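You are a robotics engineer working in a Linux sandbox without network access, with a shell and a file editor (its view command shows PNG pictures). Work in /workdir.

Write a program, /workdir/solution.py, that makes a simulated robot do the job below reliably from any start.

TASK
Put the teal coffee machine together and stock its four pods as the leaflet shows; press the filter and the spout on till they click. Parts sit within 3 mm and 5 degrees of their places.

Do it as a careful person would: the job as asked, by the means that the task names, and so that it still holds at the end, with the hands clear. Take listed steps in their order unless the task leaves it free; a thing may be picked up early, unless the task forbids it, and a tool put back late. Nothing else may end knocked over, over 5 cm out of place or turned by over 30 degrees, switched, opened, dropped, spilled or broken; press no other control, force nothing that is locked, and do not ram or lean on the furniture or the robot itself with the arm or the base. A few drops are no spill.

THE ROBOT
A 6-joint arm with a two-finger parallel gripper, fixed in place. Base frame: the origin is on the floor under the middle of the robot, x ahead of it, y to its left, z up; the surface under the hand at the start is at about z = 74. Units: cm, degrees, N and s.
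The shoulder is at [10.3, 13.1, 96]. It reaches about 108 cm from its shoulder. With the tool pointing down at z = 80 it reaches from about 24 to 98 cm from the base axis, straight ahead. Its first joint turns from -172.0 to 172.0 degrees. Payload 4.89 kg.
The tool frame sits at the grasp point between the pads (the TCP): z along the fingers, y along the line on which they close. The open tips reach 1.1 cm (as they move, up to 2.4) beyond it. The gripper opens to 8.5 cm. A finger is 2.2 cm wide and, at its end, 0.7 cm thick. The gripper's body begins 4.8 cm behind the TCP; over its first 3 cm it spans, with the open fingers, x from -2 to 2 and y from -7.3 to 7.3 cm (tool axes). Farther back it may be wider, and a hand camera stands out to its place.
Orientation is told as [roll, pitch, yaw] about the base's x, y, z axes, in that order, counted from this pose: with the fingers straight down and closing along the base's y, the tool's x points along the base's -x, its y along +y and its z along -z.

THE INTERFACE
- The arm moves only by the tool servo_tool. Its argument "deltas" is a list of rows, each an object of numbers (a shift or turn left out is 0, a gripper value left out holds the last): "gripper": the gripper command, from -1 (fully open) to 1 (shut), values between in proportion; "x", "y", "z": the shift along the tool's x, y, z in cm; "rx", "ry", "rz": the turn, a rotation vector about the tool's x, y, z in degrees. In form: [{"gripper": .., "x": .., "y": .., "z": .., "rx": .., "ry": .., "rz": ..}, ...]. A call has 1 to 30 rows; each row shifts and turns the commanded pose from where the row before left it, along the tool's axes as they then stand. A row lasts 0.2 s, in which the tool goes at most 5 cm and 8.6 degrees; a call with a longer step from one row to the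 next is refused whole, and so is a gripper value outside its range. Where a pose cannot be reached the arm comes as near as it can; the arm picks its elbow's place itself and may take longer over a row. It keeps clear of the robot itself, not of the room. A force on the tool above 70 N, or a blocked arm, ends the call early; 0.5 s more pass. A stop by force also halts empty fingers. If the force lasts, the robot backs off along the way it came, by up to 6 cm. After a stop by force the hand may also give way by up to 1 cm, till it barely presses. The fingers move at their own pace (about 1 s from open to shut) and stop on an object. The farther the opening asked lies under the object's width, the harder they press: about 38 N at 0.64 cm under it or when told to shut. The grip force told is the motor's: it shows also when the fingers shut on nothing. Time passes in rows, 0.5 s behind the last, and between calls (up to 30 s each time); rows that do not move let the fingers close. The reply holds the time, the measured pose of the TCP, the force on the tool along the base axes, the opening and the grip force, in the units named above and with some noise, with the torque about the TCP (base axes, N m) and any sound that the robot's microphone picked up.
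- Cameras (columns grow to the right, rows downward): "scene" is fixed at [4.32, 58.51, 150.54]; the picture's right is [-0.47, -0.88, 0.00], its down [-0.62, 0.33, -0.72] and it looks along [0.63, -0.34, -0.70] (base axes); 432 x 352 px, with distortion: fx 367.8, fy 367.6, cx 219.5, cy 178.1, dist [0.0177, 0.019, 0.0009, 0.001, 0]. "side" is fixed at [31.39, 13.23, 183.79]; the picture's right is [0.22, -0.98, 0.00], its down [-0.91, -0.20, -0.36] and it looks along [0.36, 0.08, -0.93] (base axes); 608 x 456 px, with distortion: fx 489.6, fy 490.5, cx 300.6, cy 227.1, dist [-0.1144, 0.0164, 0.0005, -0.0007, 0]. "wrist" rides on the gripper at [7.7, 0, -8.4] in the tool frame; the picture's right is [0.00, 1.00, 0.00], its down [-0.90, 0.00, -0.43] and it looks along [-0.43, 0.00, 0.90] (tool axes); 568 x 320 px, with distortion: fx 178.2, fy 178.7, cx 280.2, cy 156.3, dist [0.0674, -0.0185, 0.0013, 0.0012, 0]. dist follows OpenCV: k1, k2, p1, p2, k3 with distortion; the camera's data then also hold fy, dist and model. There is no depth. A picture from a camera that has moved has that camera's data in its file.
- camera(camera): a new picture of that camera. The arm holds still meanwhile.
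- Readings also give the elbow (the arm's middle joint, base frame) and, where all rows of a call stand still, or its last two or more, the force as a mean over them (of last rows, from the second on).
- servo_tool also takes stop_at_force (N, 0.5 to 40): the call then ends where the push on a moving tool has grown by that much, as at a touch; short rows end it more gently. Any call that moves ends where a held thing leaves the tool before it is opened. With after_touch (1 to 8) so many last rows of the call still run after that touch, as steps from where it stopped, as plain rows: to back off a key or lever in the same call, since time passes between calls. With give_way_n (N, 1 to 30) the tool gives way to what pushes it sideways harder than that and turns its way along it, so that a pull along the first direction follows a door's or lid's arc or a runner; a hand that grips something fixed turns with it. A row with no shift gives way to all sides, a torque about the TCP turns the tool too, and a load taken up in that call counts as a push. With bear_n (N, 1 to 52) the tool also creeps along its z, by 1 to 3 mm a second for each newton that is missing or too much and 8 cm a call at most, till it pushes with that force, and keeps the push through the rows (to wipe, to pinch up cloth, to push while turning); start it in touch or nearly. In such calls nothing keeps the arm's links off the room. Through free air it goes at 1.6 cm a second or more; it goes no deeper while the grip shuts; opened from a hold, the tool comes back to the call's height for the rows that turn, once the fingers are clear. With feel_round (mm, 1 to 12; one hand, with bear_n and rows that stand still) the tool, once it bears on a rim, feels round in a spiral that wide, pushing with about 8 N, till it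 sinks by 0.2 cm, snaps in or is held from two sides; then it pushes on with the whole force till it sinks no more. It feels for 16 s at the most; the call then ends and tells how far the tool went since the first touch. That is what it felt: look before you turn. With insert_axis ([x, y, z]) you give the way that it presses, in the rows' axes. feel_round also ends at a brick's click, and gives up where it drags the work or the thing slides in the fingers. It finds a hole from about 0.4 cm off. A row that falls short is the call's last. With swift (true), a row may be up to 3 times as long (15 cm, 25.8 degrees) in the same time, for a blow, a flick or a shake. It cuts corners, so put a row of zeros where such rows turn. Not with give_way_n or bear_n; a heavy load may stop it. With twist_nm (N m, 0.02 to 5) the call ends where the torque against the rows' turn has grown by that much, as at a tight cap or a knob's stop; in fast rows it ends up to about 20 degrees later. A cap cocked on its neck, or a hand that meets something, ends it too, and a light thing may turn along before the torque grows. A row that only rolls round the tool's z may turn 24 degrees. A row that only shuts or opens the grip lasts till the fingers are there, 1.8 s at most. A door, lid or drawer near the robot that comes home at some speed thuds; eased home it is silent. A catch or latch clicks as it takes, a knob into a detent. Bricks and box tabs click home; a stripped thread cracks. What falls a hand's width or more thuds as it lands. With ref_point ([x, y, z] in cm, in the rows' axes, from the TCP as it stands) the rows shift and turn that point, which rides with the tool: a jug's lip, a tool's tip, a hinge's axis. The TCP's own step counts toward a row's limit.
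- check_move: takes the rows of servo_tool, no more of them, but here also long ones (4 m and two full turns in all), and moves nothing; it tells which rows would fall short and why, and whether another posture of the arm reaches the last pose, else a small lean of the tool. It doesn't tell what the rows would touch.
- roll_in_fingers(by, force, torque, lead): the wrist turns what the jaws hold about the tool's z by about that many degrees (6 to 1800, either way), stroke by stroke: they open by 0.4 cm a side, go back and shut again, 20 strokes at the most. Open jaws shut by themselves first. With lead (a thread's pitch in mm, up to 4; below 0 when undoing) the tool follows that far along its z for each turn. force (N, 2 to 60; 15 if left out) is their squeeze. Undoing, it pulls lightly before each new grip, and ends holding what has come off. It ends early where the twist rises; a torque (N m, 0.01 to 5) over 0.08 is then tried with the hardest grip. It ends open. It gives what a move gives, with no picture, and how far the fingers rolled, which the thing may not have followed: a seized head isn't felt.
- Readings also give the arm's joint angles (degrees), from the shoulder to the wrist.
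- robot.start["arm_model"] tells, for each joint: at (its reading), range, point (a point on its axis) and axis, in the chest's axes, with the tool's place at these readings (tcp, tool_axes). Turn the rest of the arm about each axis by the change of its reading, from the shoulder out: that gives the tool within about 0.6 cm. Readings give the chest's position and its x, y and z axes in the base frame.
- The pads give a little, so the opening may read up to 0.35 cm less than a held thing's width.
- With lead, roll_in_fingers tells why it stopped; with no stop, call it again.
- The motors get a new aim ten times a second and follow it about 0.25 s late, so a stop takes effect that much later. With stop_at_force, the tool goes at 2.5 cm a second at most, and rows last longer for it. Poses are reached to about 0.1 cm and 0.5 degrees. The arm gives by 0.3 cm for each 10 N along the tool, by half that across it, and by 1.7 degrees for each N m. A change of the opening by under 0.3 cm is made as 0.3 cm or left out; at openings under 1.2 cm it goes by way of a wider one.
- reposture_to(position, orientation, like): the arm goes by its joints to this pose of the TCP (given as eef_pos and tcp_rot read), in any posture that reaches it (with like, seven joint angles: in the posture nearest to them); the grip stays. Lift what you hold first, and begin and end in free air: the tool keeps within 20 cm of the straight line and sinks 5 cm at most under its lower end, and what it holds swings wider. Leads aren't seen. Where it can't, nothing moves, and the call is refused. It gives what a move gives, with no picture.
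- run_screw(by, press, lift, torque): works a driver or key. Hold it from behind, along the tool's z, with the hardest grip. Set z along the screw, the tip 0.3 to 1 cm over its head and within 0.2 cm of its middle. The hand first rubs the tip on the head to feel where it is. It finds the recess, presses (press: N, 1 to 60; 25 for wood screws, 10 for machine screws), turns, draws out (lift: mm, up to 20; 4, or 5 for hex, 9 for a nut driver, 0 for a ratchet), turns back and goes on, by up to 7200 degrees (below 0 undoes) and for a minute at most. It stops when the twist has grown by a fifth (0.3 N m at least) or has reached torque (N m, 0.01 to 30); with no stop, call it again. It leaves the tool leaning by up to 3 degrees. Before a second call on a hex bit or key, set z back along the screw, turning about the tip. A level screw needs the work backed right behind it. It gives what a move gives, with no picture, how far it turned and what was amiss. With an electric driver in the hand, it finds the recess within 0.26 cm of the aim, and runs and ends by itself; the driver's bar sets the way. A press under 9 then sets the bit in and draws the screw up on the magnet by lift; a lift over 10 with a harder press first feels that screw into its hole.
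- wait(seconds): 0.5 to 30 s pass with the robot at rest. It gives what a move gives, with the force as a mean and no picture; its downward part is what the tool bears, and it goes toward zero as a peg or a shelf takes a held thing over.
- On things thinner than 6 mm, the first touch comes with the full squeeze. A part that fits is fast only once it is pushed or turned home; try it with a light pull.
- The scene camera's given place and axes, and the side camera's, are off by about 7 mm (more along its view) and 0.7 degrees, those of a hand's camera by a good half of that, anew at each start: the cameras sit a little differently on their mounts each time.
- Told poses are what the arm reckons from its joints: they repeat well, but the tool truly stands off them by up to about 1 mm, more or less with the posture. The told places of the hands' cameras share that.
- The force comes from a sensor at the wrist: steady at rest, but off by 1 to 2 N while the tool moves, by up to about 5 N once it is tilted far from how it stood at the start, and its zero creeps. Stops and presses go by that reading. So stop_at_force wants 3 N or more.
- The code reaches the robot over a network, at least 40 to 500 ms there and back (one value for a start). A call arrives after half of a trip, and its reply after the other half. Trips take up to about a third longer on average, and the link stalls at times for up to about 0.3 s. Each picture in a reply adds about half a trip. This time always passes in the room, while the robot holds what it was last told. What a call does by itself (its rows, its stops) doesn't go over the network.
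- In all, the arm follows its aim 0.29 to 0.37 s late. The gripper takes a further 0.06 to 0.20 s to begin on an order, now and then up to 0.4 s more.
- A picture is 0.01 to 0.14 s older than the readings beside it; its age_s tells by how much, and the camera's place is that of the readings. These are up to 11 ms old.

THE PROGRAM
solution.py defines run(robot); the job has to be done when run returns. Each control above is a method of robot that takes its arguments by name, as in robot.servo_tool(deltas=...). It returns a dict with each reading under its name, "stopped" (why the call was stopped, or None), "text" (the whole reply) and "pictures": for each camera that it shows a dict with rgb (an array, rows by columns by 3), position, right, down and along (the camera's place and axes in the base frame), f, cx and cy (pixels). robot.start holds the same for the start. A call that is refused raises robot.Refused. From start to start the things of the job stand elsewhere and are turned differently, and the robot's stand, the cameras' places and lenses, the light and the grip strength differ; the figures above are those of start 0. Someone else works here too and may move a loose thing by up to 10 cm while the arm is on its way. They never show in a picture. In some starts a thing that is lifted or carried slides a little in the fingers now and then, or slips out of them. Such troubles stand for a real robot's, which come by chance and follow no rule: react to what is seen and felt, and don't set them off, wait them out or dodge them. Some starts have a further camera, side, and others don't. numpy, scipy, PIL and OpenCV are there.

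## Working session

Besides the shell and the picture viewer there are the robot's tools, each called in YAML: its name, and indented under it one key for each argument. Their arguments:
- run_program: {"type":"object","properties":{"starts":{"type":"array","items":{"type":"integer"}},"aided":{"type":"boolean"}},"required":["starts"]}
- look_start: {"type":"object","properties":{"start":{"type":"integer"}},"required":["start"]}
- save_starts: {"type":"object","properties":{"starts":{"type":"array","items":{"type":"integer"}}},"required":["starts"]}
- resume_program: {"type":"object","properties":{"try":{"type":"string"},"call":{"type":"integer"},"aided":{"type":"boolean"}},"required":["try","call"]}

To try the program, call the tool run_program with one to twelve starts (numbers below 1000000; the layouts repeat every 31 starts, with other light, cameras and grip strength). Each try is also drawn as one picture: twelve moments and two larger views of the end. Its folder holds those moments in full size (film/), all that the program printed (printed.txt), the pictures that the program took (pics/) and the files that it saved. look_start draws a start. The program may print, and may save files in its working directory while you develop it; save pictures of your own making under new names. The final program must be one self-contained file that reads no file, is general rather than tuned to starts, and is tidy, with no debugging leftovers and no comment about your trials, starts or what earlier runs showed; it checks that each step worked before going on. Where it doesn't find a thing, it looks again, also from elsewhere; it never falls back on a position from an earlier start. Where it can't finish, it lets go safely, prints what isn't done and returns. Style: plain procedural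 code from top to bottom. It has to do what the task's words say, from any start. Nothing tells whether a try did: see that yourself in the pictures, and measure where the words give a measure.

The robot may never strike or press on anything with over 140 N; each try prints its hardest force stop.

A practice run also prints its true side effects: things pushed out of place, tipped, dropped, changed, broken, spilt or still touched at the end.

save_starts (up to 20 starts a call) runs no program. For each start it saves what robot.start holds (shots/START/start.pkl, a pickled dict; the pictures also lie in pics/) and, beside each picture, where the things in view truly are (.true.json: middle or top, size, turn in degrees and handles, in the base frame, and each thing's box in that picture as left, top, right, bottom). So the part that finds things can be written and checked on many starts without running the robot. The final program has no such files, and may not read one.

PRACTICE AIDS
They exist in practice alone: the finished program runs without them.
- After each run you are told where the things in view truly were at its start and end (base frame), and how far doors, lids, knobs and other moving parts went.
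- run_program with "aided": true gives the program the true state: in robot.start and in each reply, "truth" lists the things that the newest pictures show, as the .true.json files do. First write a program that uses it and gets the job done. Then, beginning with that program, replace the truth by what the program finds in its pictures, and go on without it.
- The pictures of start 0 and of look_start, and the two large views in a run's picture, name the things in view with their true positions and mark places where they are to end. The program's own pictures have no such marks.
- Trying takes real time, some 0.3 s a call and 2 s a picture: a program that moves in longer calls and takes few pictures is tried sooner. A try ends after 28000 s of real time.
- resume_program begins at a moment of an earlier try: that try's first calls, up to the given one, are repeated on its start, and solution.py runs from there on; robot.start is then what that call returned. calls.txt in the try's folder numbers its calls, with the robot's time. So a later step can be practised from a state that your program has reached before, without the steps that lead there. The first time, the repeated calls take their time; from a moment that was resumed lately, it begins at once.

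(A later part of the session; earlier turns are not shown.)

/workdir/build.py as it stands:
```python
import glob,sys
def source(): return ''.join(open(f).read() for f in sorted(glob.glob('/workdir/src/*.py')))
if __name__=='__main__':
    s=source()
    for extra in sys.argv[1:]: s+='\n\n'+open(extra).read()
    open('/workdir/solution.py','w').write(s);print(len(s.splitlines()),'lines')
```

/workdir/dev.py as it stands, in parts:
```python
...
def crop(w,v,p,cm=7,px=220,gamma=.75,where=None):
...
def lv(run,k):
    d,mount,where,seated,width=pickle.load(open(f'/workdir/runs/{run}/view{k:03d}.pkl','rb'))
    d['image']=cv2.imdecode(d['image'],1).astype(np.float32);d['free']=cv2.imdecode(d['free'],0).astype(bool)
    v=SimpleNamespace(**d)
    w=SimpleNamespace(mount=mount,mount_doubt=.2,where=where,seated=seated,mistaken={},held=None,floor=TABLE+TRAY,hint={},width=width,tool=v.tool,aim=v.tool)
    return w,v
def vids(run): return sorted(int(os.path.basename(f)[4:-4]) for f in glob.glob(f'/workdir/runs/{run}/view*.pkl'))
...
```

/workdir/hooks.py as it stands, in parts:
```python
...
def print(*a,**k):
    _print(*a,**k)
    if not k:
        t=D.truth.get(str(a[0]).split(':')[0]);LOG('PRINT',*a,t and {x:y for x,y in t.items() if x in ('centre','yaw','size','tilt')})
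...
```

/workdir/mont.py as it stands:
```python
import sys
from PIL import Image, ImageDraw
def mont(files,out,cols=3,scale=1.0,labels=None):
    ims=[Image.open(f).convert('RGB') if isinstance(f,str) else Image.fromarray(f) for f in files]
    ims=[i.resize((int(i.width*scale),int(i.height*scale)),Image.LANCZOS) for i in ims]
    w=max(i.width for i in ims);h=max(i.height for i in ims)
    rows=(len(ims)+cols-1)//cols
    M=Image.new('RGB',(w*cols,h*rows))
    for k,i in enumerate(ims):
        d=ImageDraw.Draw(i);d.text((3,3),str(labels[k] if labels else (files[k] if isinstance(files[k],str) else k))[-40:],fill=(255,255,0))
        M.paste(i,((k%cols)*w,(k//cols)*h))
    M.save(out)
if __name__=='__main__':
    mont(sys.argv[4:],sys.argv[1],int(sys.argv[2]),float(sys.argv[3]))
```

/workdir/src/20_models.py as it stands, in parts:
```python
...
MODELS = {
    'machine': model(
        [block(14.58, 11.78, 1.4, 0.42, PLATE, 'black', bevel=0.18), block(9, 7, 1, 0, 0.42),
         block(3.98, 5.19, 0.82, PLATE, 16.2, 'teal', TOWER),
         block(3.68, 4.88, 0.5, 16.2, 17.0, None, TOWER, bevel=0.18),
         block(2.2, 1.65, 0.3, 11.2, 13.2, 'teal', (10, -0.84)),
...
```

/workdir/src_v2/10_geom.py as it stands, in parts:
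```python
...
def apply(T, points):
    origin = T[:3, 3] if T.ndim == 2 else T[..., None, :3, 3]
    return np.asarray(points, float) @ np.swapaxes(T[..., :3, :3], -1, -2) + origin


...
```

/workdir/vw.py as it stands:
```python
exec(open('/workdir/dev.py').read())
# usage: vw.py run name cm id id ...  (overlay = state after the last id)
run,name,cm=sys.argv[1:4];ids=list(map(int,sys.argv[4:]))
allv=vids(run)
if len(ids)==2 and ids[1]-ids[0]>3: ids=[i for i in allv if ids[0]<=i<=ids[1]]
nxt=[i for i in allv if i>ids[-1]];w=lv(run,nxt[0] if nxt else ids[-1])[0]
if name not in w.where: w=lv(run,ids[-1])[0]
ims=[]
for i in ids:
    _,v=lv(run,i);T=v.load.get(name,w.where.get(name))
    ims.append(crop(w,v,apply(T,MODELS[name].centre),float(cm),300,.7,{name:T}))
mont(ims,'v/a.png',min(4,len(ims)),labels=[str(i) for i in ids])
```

View /workdir/v/a.png

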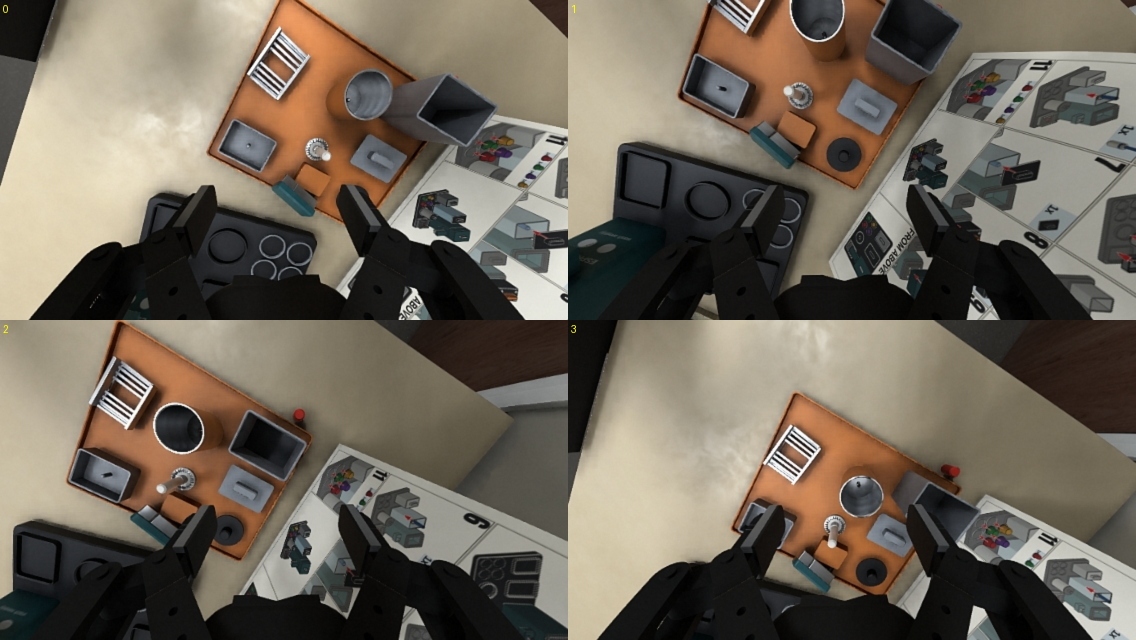

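```bash
cd /workdir && export OMP_NUM_THREADS=1 && cat ed.py && python3 summ.py 016 12
```

```text
def ed(name,*pairs):
    import glob
    p=glob.glob(f'/workdir/src/{name}*.py')[0];s=open(p).read()
    for a,b in zip(pairs[::2],pairs[1::2]):
        assert s.count(a)==1,(name,s.count(a),a[:80])
        s=s.replace(a,b)
    open(p,'w').write(s)
def fn(name,func,new):
    import glob,re
    p=glob.glob(f'/workdir/src/{name}*.py')[0];s=open(p).read()
    m=re.search(r'(@lru_cache\(None\)\n)?^def '+func+r'\(.*?(?=\n\n\n|\n*\Z)',s,re.S|re.M);assert m,func
    s=s[:m.start()]+new.strip('\n')+s[m.end():]
    open(p,'w').write(s.replace('\n\n\n\n\n\n','\n\n\n'))
## 016_start328  real 1360 cpu 104
[273]tank lid: 13 stop_at=12 F [0.0, -1.0, 1.1] at [ 0.02  0.05 -0.12] | stopped in row 11: FORCE
[348]spout: 5 bear_n=10 feel_ro=4 F [-0.7, 0.5, 2.4] at [0.03 0.12 0.15] | the tool went since the first touch: [0.07, 0.1
[437]gold pod: 12 stop_at=12 F [1.0, -1.0, 2.7] at [ 0.03 -0.03  0.1 ] | stopped in row 7: FORCE
## 016_start329  real 1355 cpu 102
[392]green pod: slid [-0.4  0.  21.9]   0.48 189.06] w 2.6 
[393]green pod: 20 stop_at=12 F [-3.9, -1.1, 0.9] at [-0.94  0.6   0.72] | stopped in row 8: FORCE
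[394]green pod: 5 bear_n=10 feel_ro=4 F [0.6, 1.1, 1.0] at [-1.16  0.56  0.51] | the tool went since the first touch: [-0.25, 
[397]green pod: hold err   0.3 189.1] w 2.6 err [-0.73 -0.05  0.11]
[400]green pod: hold err   0.23 189.1 ] w 2.56 err [-0.75 -0.03  0.05]
[401]green pod: 19 stop_at=12 F [0.3, -2.0, 2.3] at [ 0.04 -0.09  0.62] | stopped in row 9: FORCE
[402]green pod: 5 bear_n=10 feel_ro=4 F [2.1, -2.7, 9.2] at [-0.63  0.29  0.2 ] | the tool went since the first touch: [-0.72,
[446]gold pod: 13 stop_at=12 F [0.0, -0.7, 1.2] at [ 0.02 -0.01  0.15] | stopped in row 7: FORCE
[447]gold pod: 5 bear_n=10 feel_ro=4 F [0.4, 1.5, -0.1] at [-0.17 -0.04  0.19] | the tool went since the first touch: [-0.16,
## 016_start330  END None real 2 cpu 1

## 016_start331  real 1516 cpu 107
[47]drip tray: 16 stop_at=12 F [0.1, -0.3, 1.1] at [ 0.01  0.06 -0.  ] | stopped in row 11: FORCE
[157]cup grid: 14 stop_at=12 F [-0.5, -0.4, 1.6] at [-0.03  0.08  0.03] | stopped in row 10: FORCE
[372]spout: 5 bear_n=10 feel_ro=4 F [0.8, -0.1, 1.3] at [ 0.01 -0.11  0.16] | the tool went since the first touch: [0.01, 
[401]red pod: sits False seen [  0.48  -0.32   0.04  -6.44 -10.36   0.09] TRUE off seat
[430]red pod: 15 stop_at=12 F [0.0, 0.5, 0.6] at [-0.02 -0.04  0.35] | stopped in row 7: FORCE
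[431]red pod: 5 bear_n=10 feel_ro=4 F [-1.1, 7.6, 7.1] at [-0.01  0.21 -0.08] | the tool went since the first touch: [0.17, 
## 016_start332  real 1445 cpu 102
[86]pod box: slid [ 0.   0.5 -0.3]   0.8  490.33] w 5.59 err [-0.05  0.03 -0.08] yaw 0.5
[89]pod box: 5 bear_n=10 feel_ro=4 F [-1.8, 4.0, 8.1] at [ 0.01 -0.    0.02] | the tool went since the first touch: [-0.08,
[296]search -> tank lid True [109.5    5.94  74.34] tilt 2.0 [  0.79 804.35]
[391]spout: 5 bear_n=10 feel_ro=4 F [1.3, -0.2, 0.7] at [ 0.01 -0.01  0.09] | the tool went since the first touch: [-0.1, 
[438]green pod: 16 stop_at=12 F [0.0, 0.0, 1.5] at [-0.    0.08  0.11] | stopped in row 10: FORCE
[484]gold pod: 13 stop_at=12 F [0.0, -1.0, 1.7] at [ 0.08 -0.06  0.12] | stopped in row 8: FORCE
## 016_start333  real 1586 cpu 107
[70]jug: 15 stop_at=12 F [0.1, 0.2, 0.6] at [-0.1   0.16 -0.06] | stopped in row 12: FORCE
[224]tank: hold err   0.69 382.95] w 5.81 err [ 0.11 -0.07 -0.45] yaw 0.1
[240]tank: hold err   0.6  564.48] w 5.81 err [ 0.09 -0.   -0.32] yaw -0.1
[360]hood: 18 stop_at=12 F [-0.5, 0.8, 0.7] at [-0.03 -0.03 -0.04] | stopped in row 15: FORCE
[390]spout: 5 bear_n=10 feel_ro=4 F [-0.2, 0.8, 2.1] at [-0.06  0.03  0.11] | the tool went since the first touch: [-0.04,
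[436]green pod: 13 stop_at=12 F [0.3, 1.0, 1.7] at [ 0.05 -0.02  0.12] | stopped in row 8: FORCE
[460]purple pod: 13 stop_at=12 F [-0.2, 0.4, 1.9] at [0.03 0.08 0.1 ] | stopped in row 8: FORCE
[484]gold pod: 14 stop_at=12 F [0.2, 0.9, 1.7] at [-0.05 -0.02  0.2 ] | stopped in row 8: FORCE
[485]gold pod: 5 bear_n=10 feel_ro=4 F [1.9, -0.3, 0.9] at [-0.2  -0.02  0.23] | the tool went since the first touch: [-0.24,
## 016_start334  real 1240 cpu 86

## 016_start335  real 1447 cpu 100
[70]jug: 5 bear_n=10 feel_ro=4 F [4.1, -1.2, 6.2] at [-0.07  0.06 -0.12] | the tool went since the first touch: [-0.21,
[132]whisk: slid [-0.   0.5  1.4]   0.49 176.6 ] w 1.29 err [ 0.07 -0.   -0.04]
[280]search -> tank lid True [98.66  3.19 74.34] tilt 2.0 [  0.76 740.79]
[295]tank lid: 13 stop_at=12 F [-0.1, 0.7, 2.0] at [-0.05  0.14 -0.06] | stopped in row 12: FORCE
[417]green pod: 14 stop_at=12 F [0.6, 0.3, 2.1] at [-0.03 -0.04  0.24] | stopped in row 7: FORCE
[418]green pod: 5 bear_n=10 feel_ro=4 F [1.0, 0.6, 2.1] at [-0.15 -0.09  0.3 ] | the tool went since the first touch: [-0.24, 
[425]green pod: 14 stop_at=12 F [0.5, 1.0, 2.4] at [-0.02  0.02  0.24] | stopped in row 8: FORCE
[426]green pod: 5 bear_n=10 feel_ro=4 F [2.6, 0.7, 7.4] at [-0.11 -0.03  0.22] | the tool went since the first touch: [-0.19, 
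## 016_start336  real 1642 cpu 110
[44]drip tray: slid [-0.1 -0.   4. ]   0.68 600.4 ] w 5.81 err [-0.1  -0.03  0.02] yaw -0.6
[47]drip tray: 5 bear_n=10 feel_ro=4 F [0.9, 0.4, 1.1] at [-0.02 -0.1   0.04] | the tool went since the first touch: [-0.14, 
[87]pod box: slid [ 0.   1.1 -0.2]   0.76 480.72] w 5.59 err [-0.06  0.04 -0.03] yaw -0.3
[91]pod box: 5 bear_n=10 feel_ro=4 F [-5.4, 11.8, 8.4] at [0.06 0.03 0.08] | the tool went since the first touch: [0.04, -0
[208]search -> box lid True [48.36 56.83 74.43] tilt 3.0 [  0.69 760.7 ]
[299]search -> tank lid True [90.69  1.1  74.37] tilt 1.0 [  0.74 744.6 ]
[314]tank lid: 14 stop_at=12 F [-1.2, -0.8, 0.8] at [-0.    0.05  0.26] | stopped in row 8: FORCE
[315]tank lid: 5 bear_n=10 feel_ro=4 F [0.9, 1.8, 6.9] at [ 0.25 -0.1  -0.13] | the tool went since the first touch: [0.04, -
[367]search -> hood True [82.07  6.01 74.39] tilt 1.0 [  0.76 858.92]
[384]hood: 19 stop_at=12 F [0.2, -0.6, 0.7] at [-0.03  0.01 -0.03] | stopped in row 16: FORCE
[414]spout: 5 bear_n=10 feel_ro=4 F [1.0, -0.9, 1.2] at [-0.01  0.04  0.11] | the tool went since the first touch: [-0.07,
[445]search -> red pod True [77.61 -2.94 74.42] tilt 2.0 [  0.78 531.81]
## 016_start337  real 1558 cpu 99
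[46]drip tray: 5 bear_n=10 feel_ro=4 F [-3.4, -5.2, 10.1] at [ 0.04 -0.19 -0.07] | the tool went since the first touch: [-0.1
[218]tank: 13 stop_at=12 F [-0.4, 0.4, -0.4] at [-0.03  0.06  0.13] | stopped in row 7: FORCE
[219]tank: 5 bear_n=10 feel_ro=4 F [-1.7, -0.1, 4.3] at [-0.03  0.09  0.12] | the tool went since the first touch: [-0.03
[243]filter: 5 bear_n=10 feel_ro=4 F [-1.2, -0.2, 8.8] at [-0.12  0.1   0.1 ] | the tool went since the first touch: [0.02,
[268]tank lid: slid [ 0.   0.3 -1.7]   0.5  270.06] w 1.41 err [ 0.1  -0.09 -0.1 ] yaw 0.1
[269]tank lid: 11 stop_at=12 F [0.9, -0.5, 1.2] at [-0.03  0.11 -0.1 ] | stopped in row 9: FORCE
[270]tank lid: 5 bear_n=10 feel_ro=4 F [1.4, 1.7, 7.8] at [-0.03  0.13 -0.16] | the tool went since the first touch: [0.0, -0
[353]search -> spout True [ 59.04 -11.76  76.02] tilt 2.0 [  0.64 672.26]
[425]green pod: 5 bear_n=10 feel_ro=4 F [-4.0, 3.4, 9.2] at [-0.12  0.05  0.05] | the tool went since the first touch: [0.09, 
[449]purple pod: 15 stop_at=12 F [0.0, -0.6, 1.4] at [0.06 0.04 0.3 ] | stopped in row 8: FORCE
[450]purple pod: 5 bear_n=10 feel_ro=4 F [3.9, -13.0, 10.6] at [ 0.09 -0.32  0.51] | the tool went since the first touch: [-0.1
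[454]purple pod: slid [ 0.1  0.2 -6.1]   0.42 143.04] w 2.44 err [ 0.03 -0.06  0.05]
## 016_start338  real 239 cpu 28
[91]search -> float False [0. 0. 0.] tilt 0.0 None
## 016_start339  real 1597 cpu 112
[53]search -> drip tray True [46.34 33.44 74.3 ] tilt 1.0 [   0.64 1460.85]
[366]spout: 5 bear_n=10 feel_ro=4 F [-0.7, 0.5, 0.9] at [-0.07  0.04  0.02] | the tool went since the first touch: [-0.13,
[391]red pod: 13 stop_at=12 F [-1.1, -0.3, 0.9] at [-0.05  0.06  0.12] | stopped in row 7: FORCE
[392]red pod: 5 bear_n=10 feel_ro=4 F [-4.3, -7.2, 7.5] at [-0.03  0.08  0.13] | the tool went since the first touch: [0.12,
[417]green pod: 13 stop_at=12 F [-0.1, 0.3, 0.1] at [0.01 0.   0.11] | stopped in row 7: FORCE
[439]purple pod: 13 stop_at=12 F [0.1, -0.6, 0.4] at [ 0.09 -0.01  0.11] | stopped in row 8: FORCE
[463]gold pod: 15 stop_at=12 F [0.2, 0.8, 0.8] at [0.1  0.04 0.3 ] | stopped in row 8: FORCE
[464]gold pod: 5 bear_n=10 feel_ro=4 F [9.7, 4.5, 6.3] at [-0.   -0.    0.36] | the tool went since the first touch: [-0.22, 
[472]gold pod: 15 stop_at=12 F [-0.8, -1.3, 0.9] at [0.03 0.11 0.25] | stopped in row 8: FORCE
[473]gold pod: 5 bear_n=10 feel_ro=4 F [14.5, -2.0, 4.7] at [-0.09  0.02  0.31] | the tool went since the first touch: [-0.26
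[481]gold pod: 14 stop_at=12 F [-0.4, -0.7, 1.5] at [0.02 0.11 0.21] | stopped in row 7: FORCE
[482]gold pod: 5 bear_n=10 feel_ro=4 F [1.0, -1.7, -0.6] at [-0.12  0.09  0.26] | the tool went since the first touch: [-0.18
```

```bash
cd /workdir && cat lg.py; python3 lg.py 016_start339 443 540 | cut -c1-230
```

```text
import sys,re
run,a,b=sys.argv[1],int(sys.argv[2]),int(sys.argv[3])
for l in open(f'/workdir/runs/{run}/log.txt'):
    m=re.match(r'\[(\d+)\]',l)
    if m and a<=int(m[1])<=b and 'KEYS' not in l:
        l=re.sub(r' M \[.*?\]','',l.strip());l=re.sub(r'\s+',' ',l).replace('[ ','[').replace(' ]',']').replace("{'direct': True}",'D').replace("{'direct': False}",'S').replace('stopped in ','').replace('; trying again','')
        l=re.sub(r"'size': \[.*?\], ",'',l)
        if len(sys.argv)<5 or re.search(sys.argv[4],l): print(l[:190])
[445] machine True [0.06 -0.14 -0.03 -0.01 0.04 -0.6] [0.6 1957.6] err [-0.1 -0.06 0.01] yaw 0.4
[445] sits True seen [-0.07 0.02 0. 0.57 -1.44 -0.22] TRUE off seat [0.05 0.09 0.01]
[445] ===== gold pod clock 1151.0 real 1313
[447] confirm True [0.79 168.63] moved [0. 0.01 0.12] z 74.55 err [-0.13 -0.06 0.14]
[447] plan D cost 2.2 width 2.54 skew 0 tcp [0. -0.89 3.6] pick tilt 7 put tilt 8 cpu 0.4
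[450] confirm True [0.62 179.27] moved [0.01 -0.02 0.01] z 74.56 err [-0.13 -0.09 0.15]
[455] picked w 2.56 held-plan [-0.04 0.02 0.05 0.1 -0.32 0.06] err [-0.08 -0.01 0.12]
[459] hold [0.01 -0. 0.01 0. 0.01 0.] [0.25 103.17] w 2.56 err [0.01 0.03 0.13]
[459] machine True [-0.04 0.02 -0.01 -0.05 -0.03 0.11] [0.42 828.64] err [-0.12 -0.01 0.] yaw 0.5
[461] 15 stop_at=5 F [0.0, 1.3, 0.6] w 2.52 at [0.1 0.02 0.32] | row 14: FORCE
[462] hold [0.02 0. 0.02 -0. 0.03 -0.] [0.13 82.47] w 2.52 err [0.04 0.01 0.27]
[463] 15 stop_at=12 F [0.2, 0.8, 0.8] w 2.52 at [0.1 0.04 0.3] | row 8: FORCE
[464] 5 bear_n=10 feel_ro=4 F [9.7, 4.5, 6.3] w 2.52 at [-0. -0. 0.36] | the tool went since the first touch: [-0.22, 0.06, 0.06]
[468] hold [0.04 -0.01 0.02 0.01 0.06 0.] [0.15 100.51] w 2.48 err [-0.01 0.03 0.25]
[468] machine True [0.04 -0. 0.05 -0. -0.01 -0.21] [0.44 776.02] err [-0.09 -0.04 0.05] yaw 0.3
[470] 15 stop_at=5 F [-0.1, -1.3, 0.7] w 2.48 at [0.05 0.02 0.35] | row 13: FORCE
[471] hold [0.03 -0. 0.02 0.01 0.05 0.] [0.2 87.71] w 2.48 err [0.06 0.06 0.24]
[472] 15 stop_at=12 F [-0.8, -1.3, 0.9] w 2.48 at [0.03 0.11 0.25] | row 8: FORCE
[473] 5 bear_n=10 feel_ro=4 F [14.5, -2.0, 4.7] w 2.48 at [-0.09 0.02 0.31] | the tool went since the first touch: [-0.26, 0.07, 0.09]
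[477] hold [0.02 -0. 0.01 0. 0.03 0.] [0.21 107.03] w 2.48 err [0.03 0.07 0.25]
[477] machine True [-0.01 0.02 0.02 -0. 0.02 -0.06] [0.41 853.16] err [-0.07 -0.02 0.07] yaw 0.2
[479] 15 stop_at=5 F [-1.1, -0.6, 0.8] w 2.48 at [0.02 0.02 0.29] | row 13: FORCE
[480] hold [0.02 -0. 0.02 0.01 0.03 0.] [0.23 87.65] w 2.48 err [0.05 0.09 0.21]
[481] 14 stop_at=12 F [-0.4, -0.7, 1.5] w 2.48 at [0.02 0.11 0.21] | row 7: FORCE
[482] 5 bear_n=10 feel_ro=4 F [1.0, -1.7, -0.6] w 2.48 at [-0.12 0.09 0.26] | the tool went since the first touch: [-0.18, 0.16, 0.04] row 5: it sank and bears again, or is held from two sid
[483] PRINT gold pod: the gold pod does not go in {'centre': [56.1, 24.8, 79.4], 'yaw': -18.0, 'tilt': 1}
[486] machine True [-0.04 -0.01 -0.03 0.02 0.02 0.11] [0.58 884.13] err [-0.11 -0.01 0.04] yaw 0.3
[494] hold [0.01 -0. 0.01 0. 0.02 0.] [0.17 106.33] w 2.4 err [0.19 -0.12 0.48]
[495] 27 stop_at=4 F [-0.1, -1.1, -0.2] w 2.4 at [-20.63 6.89 -1.29] | row 16: FORCE
[495] let go at [-20.63 6.89 -1.29] tilt 0.3 F [-0.1, -1.1, -0.2]
[497] ===== gold pod clock 1313.1 real 1539
[499] confirm True [0.67 168.49] moved [-0.04 -0.01 -0.] z 74.9 err [0.07 -0.11 0.49]
[499] plan D cost 1.7 width 2.54 skew 0 tcp [0. 0.6 3.21] pick tilt 0 put tilt 0 cpu 0.5
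[502] confirm True [0.56 189.94] moved [-0.14 0.08 -0.31] z 74.6 err [-0.07 -0.04 0.19]
[507] picked w 2.76 held-plan [-0.01 0. -0.13 0.08 0.25 0.1] err [-0.02 -0.09 0.19]
[510] hold [-0.02 -0.01 0.33 0.01 1.34 -0.] [0.57 153.48] w 2.72 err [-0.04 -0.05 0.03]
[510] machine True [0.04 -0.02 0.01 0.01 -0.02 -0.06] [0.53 1180.53] err [-0.1 -0.05 0.04] yaw 0.3
[512] 13 stop_at=5 F [-0.7, -0.5, 1.0] w 2.72 at [-0.06 0.08 0.1] | row 13: FORCE
[513] hold [0.01 0. 0. 0. 0.01 0.] [0.51 153.5] w 2.72 err [-0.1 -0.06 0.02]
[514] 13 stop_at=12 F [-0.9, -1.4, 0.8] w 2.72 at [-0.04 0.08 0.09] | row 7: FORCE
[515] 5 bear_n=10 feel_ro=4 F [-1.6, 1.2, 0.4] w 2.72 at [0.09 -0.1 0.12] | the tool went since the first touch: [-0.02, -0.27, 0.03] row 5: it sank and bears again, or is held from two side
[515] let go at [0.09 -0.1 0.12] tilt 1.0 F [-1.6, 1.2, 0.4]
[520] machine True [-0.01 0.06 0.02 0.02 -0.01 0.2] [0.54 1388.48] err [-0.07 -0.01 0.07] yaw 0.5
[520] sits True seen [-0.05 0.09 0.03 -0.16 -1.85 -0.06] TRUE off seat [0.1 0.03 -0.03]
[521] PRINT The machine is put together and stocked. None
[521] END ['drip tray', 'jug', 'pod box', 'float', 'whisk', 'cup grid', 'round lid', 'box lid', 'tank', 'filter', 'tank lid', 'brew unit', 'hood', 'spout', 'red pod', 'green pod', 'purple po
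```

```bash
cd /workdir && grep -h -B2 "sits" runs/016_*/log.txt | grep -A1 "let go" | grep -v "^--" | paste - - | awk '{print}' | grep -n "" | sed -n 1,5p | cut -c1-250; python3 - <<'E'
import re,glob,numpy as np
num=lambda s:[float(x) for x in re.findall(r'-?\d+\.?\d*(?:e-?\d+)?',s)]
R={}
for f in sorted(glob.glob('/workdir/runs/016_*/log.txt')):
    for l in open(f):
        if '=====' in l: part=l.split('=====')[1].split('clock')[0].strip();first=None
        elif 'stop_at=5' in l and 'FORCE' in l and first is None: first=num(l.split(' at [')[1].split(']')[0])
        elif 'let go' in l: go=num(l.split('at [')[1].split(']')[0])
        elif 'sits' in l:
            t=num(l.split('seat')[1])
            if 'pod' in part and 'box' not in part: print(f[-11:-8],part,'first',first,'go',go,'true',t)
E
```

```text
1:[49]   let go at [ 0.04  0.02 -0.05] tilt 0.5 F [-0.3, 1.7, 5.1]	[54]   machine True [ 0.01  0.01 -0.01 -0.01 -0.08  0.01] [   0.52 1426.05] err [-0.03  0.   -0.03] yaw 0.5
2:[71]   let go at [ 0.11 -0.   -0.07] tilt 0.3 F [0.8, -0.5, 0.9]	[76]   machine True [-0.01  0.01  0.01  0.05  0.03  0.05] [   0.66 2187.58] err [-0.    0.04 -0.03] yaw 0.6
3:[92]   let go at [-0.03 -0.08 -0.12] tilt 0.1 F [1.1, 0.0, 0.6]	[97]   machine True [-0.01  0.01  0.01 -0.05  0.07 -0.05] [   0.46 1777.66] err [-0.01  0.04 -0.  ] yaw 0.4
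4:[114]   let go at [-0.07  0.08 -0.11] tilt 0.2 F [0.6, 0.7, 1.7]	[119]   machine True [ 0.03  0.    0.02  0.06 -0.06  0.01] [   0.51 1240.92] err [-0.02  0.02 -0.  ] yaw 0.5
5:[137]   let go at [ 0.14 -0.16 -0.08] tilt 0.4 F [0.0, 0.6, 1.9]	[142]   machine True [ 0.    0.01 -0.02  0.05  0.05  0.02] [   0.65 1929.75] err [-0.    0.03 -0.05] yaw 0.5
328 red pod first [-0.01, -0.02, -0.02] go [-0.01, -0.02, -0.02] true []
328 green pod first [0.09, -0.04, 0.07] go [0.09, -0.04, 0.07] true [0.02, -0.0, 0.06]
328 purple pod first [0.0, -0.02, 0.08] go [0.0, -0.02, 0.08] true [0.04, -0.08, 0.06]
328 gold pod first [0.02, 0.0, 0.1] go [0.03, -0.03, 0.1] true [-0.01, -0.07, 0.04]
329 red pod first [0.02, -0.08, 0.03] go [0.02, -0.08, 0.03] true []
329 green pod first [0.09, -0.01, 0.49] go [-0.67, 0.28, 0.2] true [-0.08, -0.04, 0.05]
329 purple pod first [-0.03, -0.05, 0.08] go [-0.03, -0.05, 0.08] true [-0.01, -0.03, 0.02]
329 gold pod first [-0.0, -0.08, 0.15] go [-0.17, -0.04, 0.19] true [-0.07, -0.02, 0.04]
331 red pod first [0.08, -0.02, -0.09] go [0.08, -0.02, -0.09] true []
331 red pod first [-0.04, -0.08, 0.4] go [-0.03, 0.18, -0.08] true []
331 green pod first [-0.0, -0.03, 0.05] go [-0.0, -0.03, 0.05] true [-0.04, -0.04, 0.07]
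331 purple pod first [0.0, -0.11, -0.11] go [0.0, -0.11, -0.11] true [-0.01, 0.09, 0.01]
331 gold pod first [0.03, -0.04, 0.09] go [0.03, -0.04, 0.09] true [0.09, 0.05, 0.02]
332 red pod first [0.04, 0.08, 0.06] go [0.04, 0.08, 0.06] true []
332 green pod first [-0.01, 0.07, 0.41] go [-0.0, 0.08, 0.11] true [0.03, 0.07, 0.08]
332 purple pod first [-0.02, 0.01, 0.05] go [-0.02, 0.01, 0.05] true [0.04, 0.11, 0.02]
332 gold pod first [0.07, -0.06, 0.12] go [0.08, -0.06, 0.12] true [0.09, -0.02, 0.04]
333 red pod first [-0.05, 0.05, 0.1] go [-0.05, 0.05, 0.1] true []
333 green pod first [0.07, -0.04, 0.12] go [0.05, -0.02, 0.12] true [0.04, -0.02, 0.05]
333 purple pod first [0.02, 0.09, 0.12] go [0.03, 0.08, 0.1] true [0.0, 0.11, 0.02]
333 gold pod first [-0.05, -0.05, 0.21] go [-0.2, -0.02, 0.23] true [-0.13, -0.1, -0.02]
334 red pod first [0.01, 0.0, 0.06] go [0.01, 0.0, 0.06] true []
334 green pod first [-0.07, -0.0, 0.07] go [-0.07, -0.0, 0.07] true [-0.01, -0.0, -0.03]
334 purple pod first [0.01, 0.08, 0.06] go [0.01, 0.08, 0.06] true [-0.04, 0.01, -0.05]
334 gold pod first [0.05, 0.03, 0.1] go [0.05, 0.03, 0.1] true [0.05, -0.02, -0.04]
335 red pod first [-0.12, 0.03, 0.09] go [-0.12, 0.03, 0.09] true []
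335 green pod first [-0.02, -0.05, 0.25] go [-0.11, -0.04, 0.22] true [-0.07, -0.02, 0.06]
335 purple pod first [-0.04, 0.05, 0.09] go [-0.04, 0.05, 0.09] true [-0.02, 0.09, 0.02]
335 gold pod first [0.06, -0.0, 0.1] go [0.06, -0.0, 0.1] true [0.13, -0.03, -0.01]
336 red pod first [-0.02, -0.01, 0.05] go [-0.02, -0.01, 0.05] true []
336 green pod first [0.03, -0.09, -0.0] go [0.03, -0.09, -0.0] true [0.03, -0.03, 0.02]
336 purple pod first [0.02, 0.01, 0.06] go [0.02, 0.01, 0.06] true [0.01, 0.0, 0.0]
336 gold pod first [-0.04, 0.02, 0.12] go [-0.03, 0.05, 0.11] true [-0.07, -0.04, -0.03]
337 red pod first [-0.05, 0.04, -0.0] go [-0.05, 0.04, -0.0] true []
337 green pod first [0.04, 0.02, 0.06] go [-0.07, 0.09, 0.05] true [-0.07, 0.13, 0.01]
337 purple pod first [0.07, 0.08, 0.32] go [0.01, -0.07, 0.11] true [0.07, -0.02, -0.01]
337 gold pod first [-0.01, 0.07, -0.01] go [-0.01, 0.07, -0.01] true [-0.08, 0.11, 0.01]
339 red pod first [-0.04, 0.04, 0.12] go [-0.09, 0.05, 0.1] true []
339 green pod first [-0.0, -0.0, 0.14] go [0.01, 0.0, 0.11] true [0.01, 0.08, 0.01]
339 purple pod first [0.09, -0.03, 0.12] go [0.09, -0.01, 0.11] true [0.05, 0.09, 0.01]
339 gold pod first [-0.06, 0.08, 0.1] go [0.09, -0.1, 0.12] true [0.1, 0.03, -0.03]
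```

```bash
cd /workdir && python3 - <<'E'
import re,glob,numpy as np
np.set_printoptions(suppress=True,linewidth=220,precision=2)
num=lambda s:[float(x) for x in re.findall(r'-?\d+\.?\d*(?:e-?\d+)?',s)]
R={}
for f in sorted(glob.glob('/workdir/runs/016_*/log.txt')):
    z=None
    for l in open(f):
        if '=====' in l: part=l.split('=====')[1].split('clock')[0].strip();first=None
        elif 'confirm True' in l: z=num(l.split(' z ')[1])[0]
        elif 'stop_at=5' in l and 'FORCE' in l and first is None: first=num(l.split(' at [')[1].split(']')[0])
        elif 'let go' in l: go=num(l.split('at [')[1].split(']')[0])
        elif 'sits' in l: R.setdefault(part,[]).append((z,go[2]))
for p,r in R.items():
    r=np.array(r);print(f'{p:10s}',r[:,0]-74.4,'\n          ',r[:,1])
E
export OMP_NUM_THREADS=1; python3 vw.py 016_start331 "red pod" 5 398 401; python3 lg.py 016_start331 378 440
```

```text
drip tray  [-0.08 -0.06 -0.09 -0.09 -0.12 -0.05 -0.05 -0.04 -0.05 -0.06] 
           [-0.05 -0.03 -0.   -0.1  -0.09 -0.11 -0.05  0.04 -0.07 -0.04]
jug        [-0.12 -0.1  -0.1  -0.11 -0.05 -0.01 -0.02 -0.08  0.03 -0.07] 
           [-0.07  0.05 -0.01 -0.02 -0.06  0.03 -0.14 -0.03  0.09 -0.04]
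pod box    [-0.11 -0.08 -0.13 -0.12 -0.09  0.03 -0.11 -0.11 -0.06 -0.08] 
           [-0.12 -0.01  0.04  0.02  0.03 -0.1  -0.04  0.05 -0.01  0.  ]
float      [-0.1  -0.09 -0.05 -0.4   0.01 -0.31  0.02 -0.07  0.07 -0.4 ] 
           [-0.11 -0.12 -0.04  0.   -0.01 -0.05 -0.03 -0.09 -0.   -0.05]
whisk      [-0.48  0.02 -0.07  0.    0.03 -0.02 -0.02  0.03 -0.02  0.03] 
           [-0.08  0.03 -0.   -0.09 -0.05 -0.06 -0.01 -0.01  0.01  0.06]
cup grid   [-0.05 -0.01 -0.07  0.04  0.03  0.12 -0.01  0.05  0.04  0.05] 
           [ 0.06 -0.05  0.03 -0.01  0.05 -0.05  0.03 -0.09  0.01 -0.09]
round lid  [-0.07 -0.02 -0.11 -0.04  0.06  0.09 -0.01  0.01 -0.06  0.01] 
           [-0.01 -0.06 -0.09 -0.05  0.08  0.06  0.01  0.02 -0.07 -0.  ]
box lid    [-0.18 -0.15 -0.09 -0.09 -0.07  0.   -0.07 -0.03  0.   -0.12] 
           [-0.14 -0.12 -0.06 -0.02 -0.08 -0.1  -0.1  -0.05 -0.07 -0.1 ]
tank       [-0.04 -0.07 -0.06 -0.05 -0.82  0.17  0.    0.03  0.09  0.03] 
           [-0.02 -0.08 -0.04  0.02 -0.3   0.04 -0.01  0.06  0.12 -0.05]
filter     [-0.05 -0.04 -0.13 -0.43 -0.38 -0.34 -0.01 -0.03  0.08  0.05] 
           [-0.15 -0.05 -0.06  0.02  0.01  0.    0.05 -0.03 -0.02  0.  ]
tank lid   [-0.02 -0.1  -0.21 -0.09 -0.07  0.05 -0.06 -0.07 -0.08 -0.07] 
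           [-0.12 -0.13 -0.15 -0.09 -0.1  -0.08 -0.06 -0.12 -0.16 -0.11]
brew unit  [-0.08 -0.04 -0.13 -0.05 -0.05  0.   -0.01  0.02 -0.14  0.  ] 
           [ 0.01  0.03 -0.    0.02 -0.02 -0.   -0.01  0.06 -0.04  0.03]
hood       [-0.12 -0.07 -0.12 -0.04 -0.04  0.03 -0.04 -0.03 -0.04 -0.04] 
           [-0.05 -0.03 -0.06  0.   -0.04  0.01 -0.05 -0.03  0.   -0.02]
spout      [0.67 1.62 0.65 1.6  1.63 1.67 1.63 1.63 1.61 1.62] 
           [ 0.04  0.02  0.06 -0.03  0.01 -0.05 -0.01 -0.01  0.01 -0.11]
red pod    [ 0.    0.01 -0.15  1.77  0.04  0.07 -0.27  0.08 -0.01 -0.37  0.14] 
           [-0.02  0.03 -0.09 -0.08  0.06  0.1   0.06  0.09  0.05 -0.    0.1 ]
green pod  [ 0.05 -0.27  0.    0.04 -0.02  0.15  0.06 -0.33  0.05 -0.33] 
           [ 0.07  0.2   0.05  0.11  0.12  0.07  0.22 -0.    0.05  0.11]
purple pod [ 0.    0.08 -0.11  0.07  0.09  0.09  0.06  0.09  0.    0.11] 
           [ 0.08  0.08 -0.11  0.05  0.1   0.06  0.09  0.06  0.11  0.11]
gold pod   [ 0.07  0.11  0.06  0.08  0.16  0.14  0.04 -0.29  0.05  0.2 ] 
           [ 0.1   0.19  0.09  0.12  0.23  0.1   0.1   0.11 -0.01  0.12]
[380] machine True [0.03 -0.1 0.04 -0.01 -0.04 -0.38] [0.5 565.18] err [-0.06 0.05 -0.04] yaw -0.3
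[380] sits True seen [0. 0.05 0.01 -0.27 0.45 0.42] TRUE off seat
[380] ===== red pod clock 1068.0 real 1140
[382] confirm True [0.58 169.14] moved [0.02 -0.08 -0.05] z 74.24
[382] plan D cost 1.9 width 2.54 skew 0 tcp [0. -0.6 3.71] pick tilt 0 put tilt 0 cpu 0.5
[385] confirm True [0.57 177.16] moved [0.03 0. 0.02] z 74.25
[390] picked w 2.59 held-plan [-0.05 0.02 0.08 -0.15 -0.02 -0.04]
[393] hold [0.02 -0. 0. 0. 0.03 0.] [0.48 107.38] w 2.59
[393] machine True [0.04 0. 0.02 0.11 -0.05 -0.22] [0.73 1600.11] err [-0.05 0.02 -0.02] yaw -0.5
[396] 3 stop_at=5 F [0.5, 0.5, 0.9] w 2.59 at [0.08 -0.02 -0.09] | row 3: FORCE
[396] let go at [0.08 -0.02 -0.09] tilt 0.4 F [0.5, 0.5, 0.9]
[401] machine True [-0.02 0.03 -0.01 0.05 -0.03 0.16] [0.59 1899.55] err [-0.05 0.06 -0.04] yaw -0.3
[401] sits False seen [0.48 -0.32 0.04 -6.44 -10.36 0.09] TRUE off seat
[401] PRINT red pod: the red pod does not sit right None
[404] machine True [0.02 0.03 0.02 0.01 0.03 0.18] [0.66 1391.88] err [-0.02 0.07 -0.02] yaw -0.2
[404] ===== red pod clock 1132.0 real 1203
[406] confirm True [0.56 120.67] moved [-0.05 -0.02 0.02] z 76.2
[416] study [0.54 610.09] dark 0.0 up [0.28 -0.17 0.95 76.16] turned 6.0
[416] plan D cost 2.5 width 2.54 skew 0 tcp [0. -0.89 3.6] pick tilt 12 put tilt 8 cpu 0.7
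[419] confirm True [0.49 158.58] moved [-0.01 -0.01 0.01] z 76.17
[424] picked w 2.72 held-plan [0.03 0.08 -0.15 -0.21 0.2 0.16]
[426] hold [-0. 0. -0.01 -0. 0. -0.] [0.13 113.72] w 2.72
[426] machine True [-0.01 -0.01 -0.01 0.04 -0.05 0.04] [0.59 1854.89] err [-0.04 0.07 -0.02] yaw -0.1
[428] 15 stop_at=5 F [-0.2, 0.0, 0.1] w 2.72 at [-0.04 -0.08 0.4] | row 12: FORCE
[429] hold [0.02 0. 0.01 0. 0.03 -0.] [0.19 113.74] w 2.72
[430] 15 stop_at=12 F [0.0, 0.5, 0.6] w 2.68 at [-0.02 -0.04 0.35] | row 7: FORCE
[431] 5 bear_n=10 feel_ro=4 F [-1.1, 7.6, 7.1] w 2.68 at [-0.01 0.21 -0.08] | the tool went since the first touch: [0.17, 0.16, -0.42]
[432] let go at [-0.03 0.18 -0.08] tilt 0.2 F [-1.1, 3.2, 2.9]
[437] machine True [0. -0.01 0.02 -0.07 -0.06 -0.02] [0.6 1347.37] err [-0.05 0.07 -0.] yaw -0.1
[437] sits True seen [0.01 0.14 -0.01 2.18 0.22 -0.02] TRUE off seat
[437] ===== green pod clock 1237.5 real 1340
[439] confirm True [0.71 169.16] moved [0.01 -0.01 0.05] z 74.34 err [-0.02 -0.04 -0.07]
[439] plan D cost 1.9 width 2.54 skew 0 tcp [0. 0. 3.71] pick tilt 0 put tilt 0 cpu 0.5Traceback (most recent call last):
  File "/workdir/vw.py", line 10, in <module>
    _,v=lv(run,i);T=v.load.get(name,w.where.get(name))
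        ~~^^^^^^^
  File "<string>", line 51, in lv
FileNotFoundError: [Errno 2] No such file or directory: '/workdir/runs/016_start331/view398.pkl'
```

View /workdir/v/a.png

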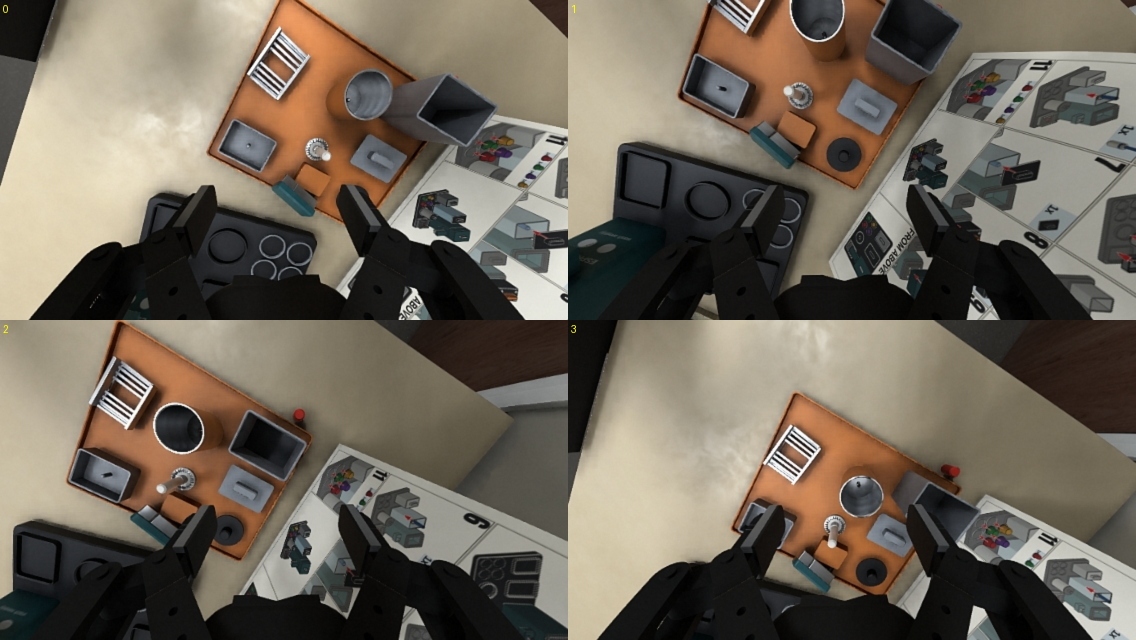

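```bash
cd /workdir && export OMP_NUM_THREADS=1; cat > e42.py <<'E'
exec(open('/workdir/dev.py').read())
run='016_start331'
ims=[];lab=[]
for i in [i for i in vids(run) if 385<=i<=437]:
    w,v=lv(run,i)
    T=v.load.get('red pod',w.where.get('red pod'))
    ims.append(crop(w,v,apply(T,MODELS['red pod'].centre),4.5,230,.7));lab.append(str(i))
mont(ims,'v/a.png',5,labels=lab)
E
python3 e42.py
```

```text
(no output)
```

View /workdir/v/a.png

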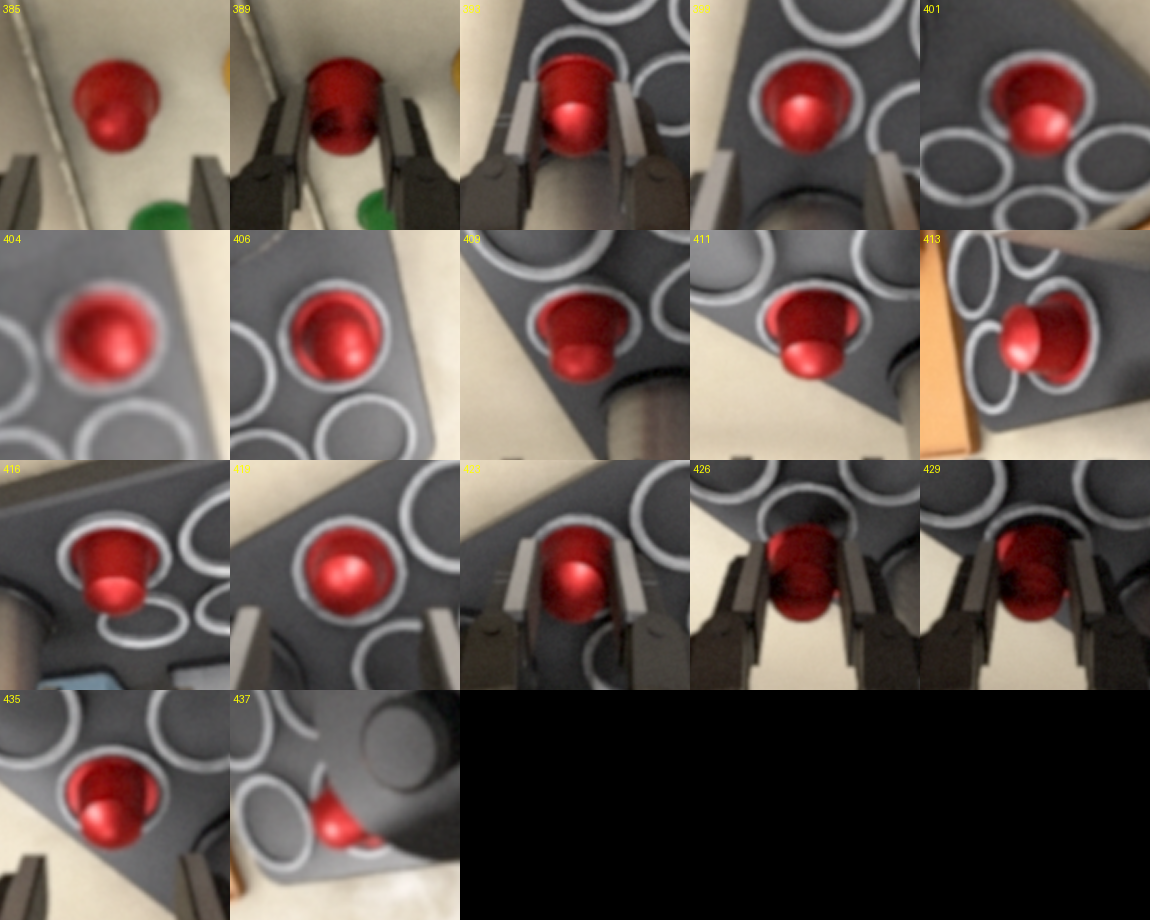

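```bash
cd /workdir && python3 lg.py 016_start333 205 262; echo; python3 lg.py 016_start335 250 296
```

```text
[205] confirm True [0.55 507.44] moved [-0.14 -0.18 -0.1] z 73.86 err [-0.07 -0.2 -0.54] yaw -0.1
[205] plan D cost 3.1 width 5.8 skew 0 tcp [0. -0.45 13.78] pick tilt 30 put tilt 30 cpu 2.4
[208] confirm True [0.55 679.73] moved [0.03 -0.02 -0.01] z 73.85 err [-0.01 -0.22 -0.55] yaw 0.2
[213] picked w 5.81 held-plan [0.3 -0.1 -0.15 -0.02 -0.4 -0.1] err [-0.05 0.16 -0.42] yaw 0.3
[213] PRINT tank: there is no way to the place of the tank {'centre': [104.4, 0.3, 84.4], 'yaw': -45.0, 'tilt': 0}
[217] machine True [0.05 -0.01 0.03 -0.04 0.07 0.15] [0.52 2135.62] err [0.07 0.04 0.09] yaw -0.1
[224] hold [0.06 -0. -0.01 0.01 -1.22 -0.01] [0.69 382.95] w 5.81 err [0.11 -0.07 -0.45] yaw 0.1
[225] 27 stop_at=4 F [-0.6, 0.1, -0.9] w 5.81 at [1.56 -33.67 -2.61] | row 27: FORCE
[225] let go at [1.56 -33.67 -2.61] tilt 0.6 F [-0.6, 0.1, -0.9]
[227] ===== tank clock 673.2 real 735
[229] confirm True [0.69 559.66] moved [-0.01 -0.07 -0.05] z 73.61 err [0.17 -0.09 -0.39] yaw 0.1
[229] plan D cost 1.0 width 5.8 skew 0 tcp [0. -0. 13.38] pick tilt 0 put tilt 0 cpu 0.2
[232] confirm True [0.59 662.6] moved [-0.01 0.03 -0.03] z 73.58 err [0.14 -0.05 -0.42] yaw -0.1
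[237] picked w 5.81 held-plan [-0.06 -0.07 -0.14 0.03 -0.05 0.43] err [0.08 0.03 -0.33] yaw -0.6
[240] hold [0.04 0. -0.01 0.05 -0.17 -0.01] [0.6 564.48] w 5.81 err [0.09 -0. -0.32] yaw -0.1
[240] machine True [-0.02 -0.01 -0.06 0.03 -0.11 -0.08] [0.56 2551.59] err [0.03 0.06 0.02] yaw -0.2
[243] 3 stop_at=5 F [0.4, 0.3, 1.7] w 5.81 at [-0.05 0.06 -0.3] | row 3: FORCE
[243] let go at [-0.05 0.06 -0.3] tilt 0.4 F [0.4, 0.3, 1.7]
[248] machine True [-0.02 0.01 -0. -0.01 0.02 -0.06] [0.59 1981.42] err [0.03 0.08 0.02] yaw -0.2
[248] sits True seen [0.12 0.02 0.03 0.34 -0.95 0.27] TRUE off seat [-0.02 -0. -0.03]
[248] ===== filter clock 729.5 real 799
[250] confirm True [0.75 234.41] moved [0.02 -0.06 -0.03] z 73.95
[250] plan D None
[250] plan S cost 5.8 width 1.4 skew 0 tcp [0. -1.33 11.18] pick tilt 45 put tilt False cpu 0.4
[257] confirm True [0.67 394.61] moved [-0.04 0.08 0.09] z 74.04
[262] picked w 1.4 held-plan [-0.05 0.04 0.08 0.09 -0.27 -0.37]

[251] let go at [-0.07 0.14 0.05] tilt 0.3 F [1.7, -0.9, 7.1]
[256] machine True [0.04 0.03 0.09 -0.06 0.1 -0.19] [0.6 1977.] err [-0.01 -0.06 0.03] yaw -0.2
[256] sits True seen [-0.04 -0.12 -0.03 0.02 0.15 -0.01] TRUE off seat
[256] ===== tank lid clock 721.7 real 807
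[258] confirm True [0.82 318.02] moved [0.02 -0. -0.03] z 74.33 err [-0.05 -0. -0.02] yaw -0.0
[258] plan D cost 1.5 width 1.38 skew 0 tcp [0. 0. 3.97] pick tilt 0 put tilt 0 cpu 1.0
[261] confirm True [0.73 330.82] moved [0.02 -0.01 0.] z 74.33 err [-0.03 -0.01 -0.02] yaw -0.0
[267] PRINT tank lid: the fingers did not close on the tank lid {'centre': [98.7, 3.2, 75.5], 'yaw': 77.0, 'tilt': 0}
[270] machine True [0.02 -0.05 -0.02 -0.05 -0.03 0.16] [0.6 1873.8] err [-0.03 -0.1 0.01] yaw -0.0
[270] ===== tank lid clock 753.9 real 837
[270] search tank lid [95.04 -2.71 75.5] {}
[280] search -> tank lid True [98.66 3.19 74.34] tilt 2.0 [0.76 740.79]
[280] plan D cost 1.9 width 1.38 skew 0 tcp [0. -0.32 4.04] pick tilt 7 put tilt 8 cpu 0.1
[283] confirm True [0.66 329.53] moved [0.02 0. -0.] z 74.34 err [-0.01 -0.01 -0.01] yaw -0.1
[288] picked w 1.4 held-plan [-0.08 0.04 0.01 0.13 0.15 -0.23] err [0.05 0.07 -0.11] yaw -0.2
[291] hold [0.01 0. -0. 0. -0.01 0.01] [0.62 262.04] w 1.4 err [0. 0.03 -0.07] yaw 0.7
[291] machine True [-0.01 0.06 0.01 -0.03 -0.01 -0.02] [0.61 2050.97] err [0. -0.04 0.03] yaw -0.0
[293] 15 stop_at=5 F [0.0, -0.1, 0.0] w 1.4 at [-0.04 0.12 0.18] | row 15: FORCE
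[294] hold [0.01 0. -0.01 0. -0.01 0.03] [0.7 262.12] w 1.4 err [-0.04 0.02 -0.05] yaw -0.2
[295] 13 stop_at=12 F [-0.1, 0.7, 2.0] w 1.4 at [-0.05 0.14 -0.06] | row 12: FORCE
[295] let go at [-0.05 0.14 -0.06] tilt 0.2 F [-0.1, 0.7, 2.0]
```

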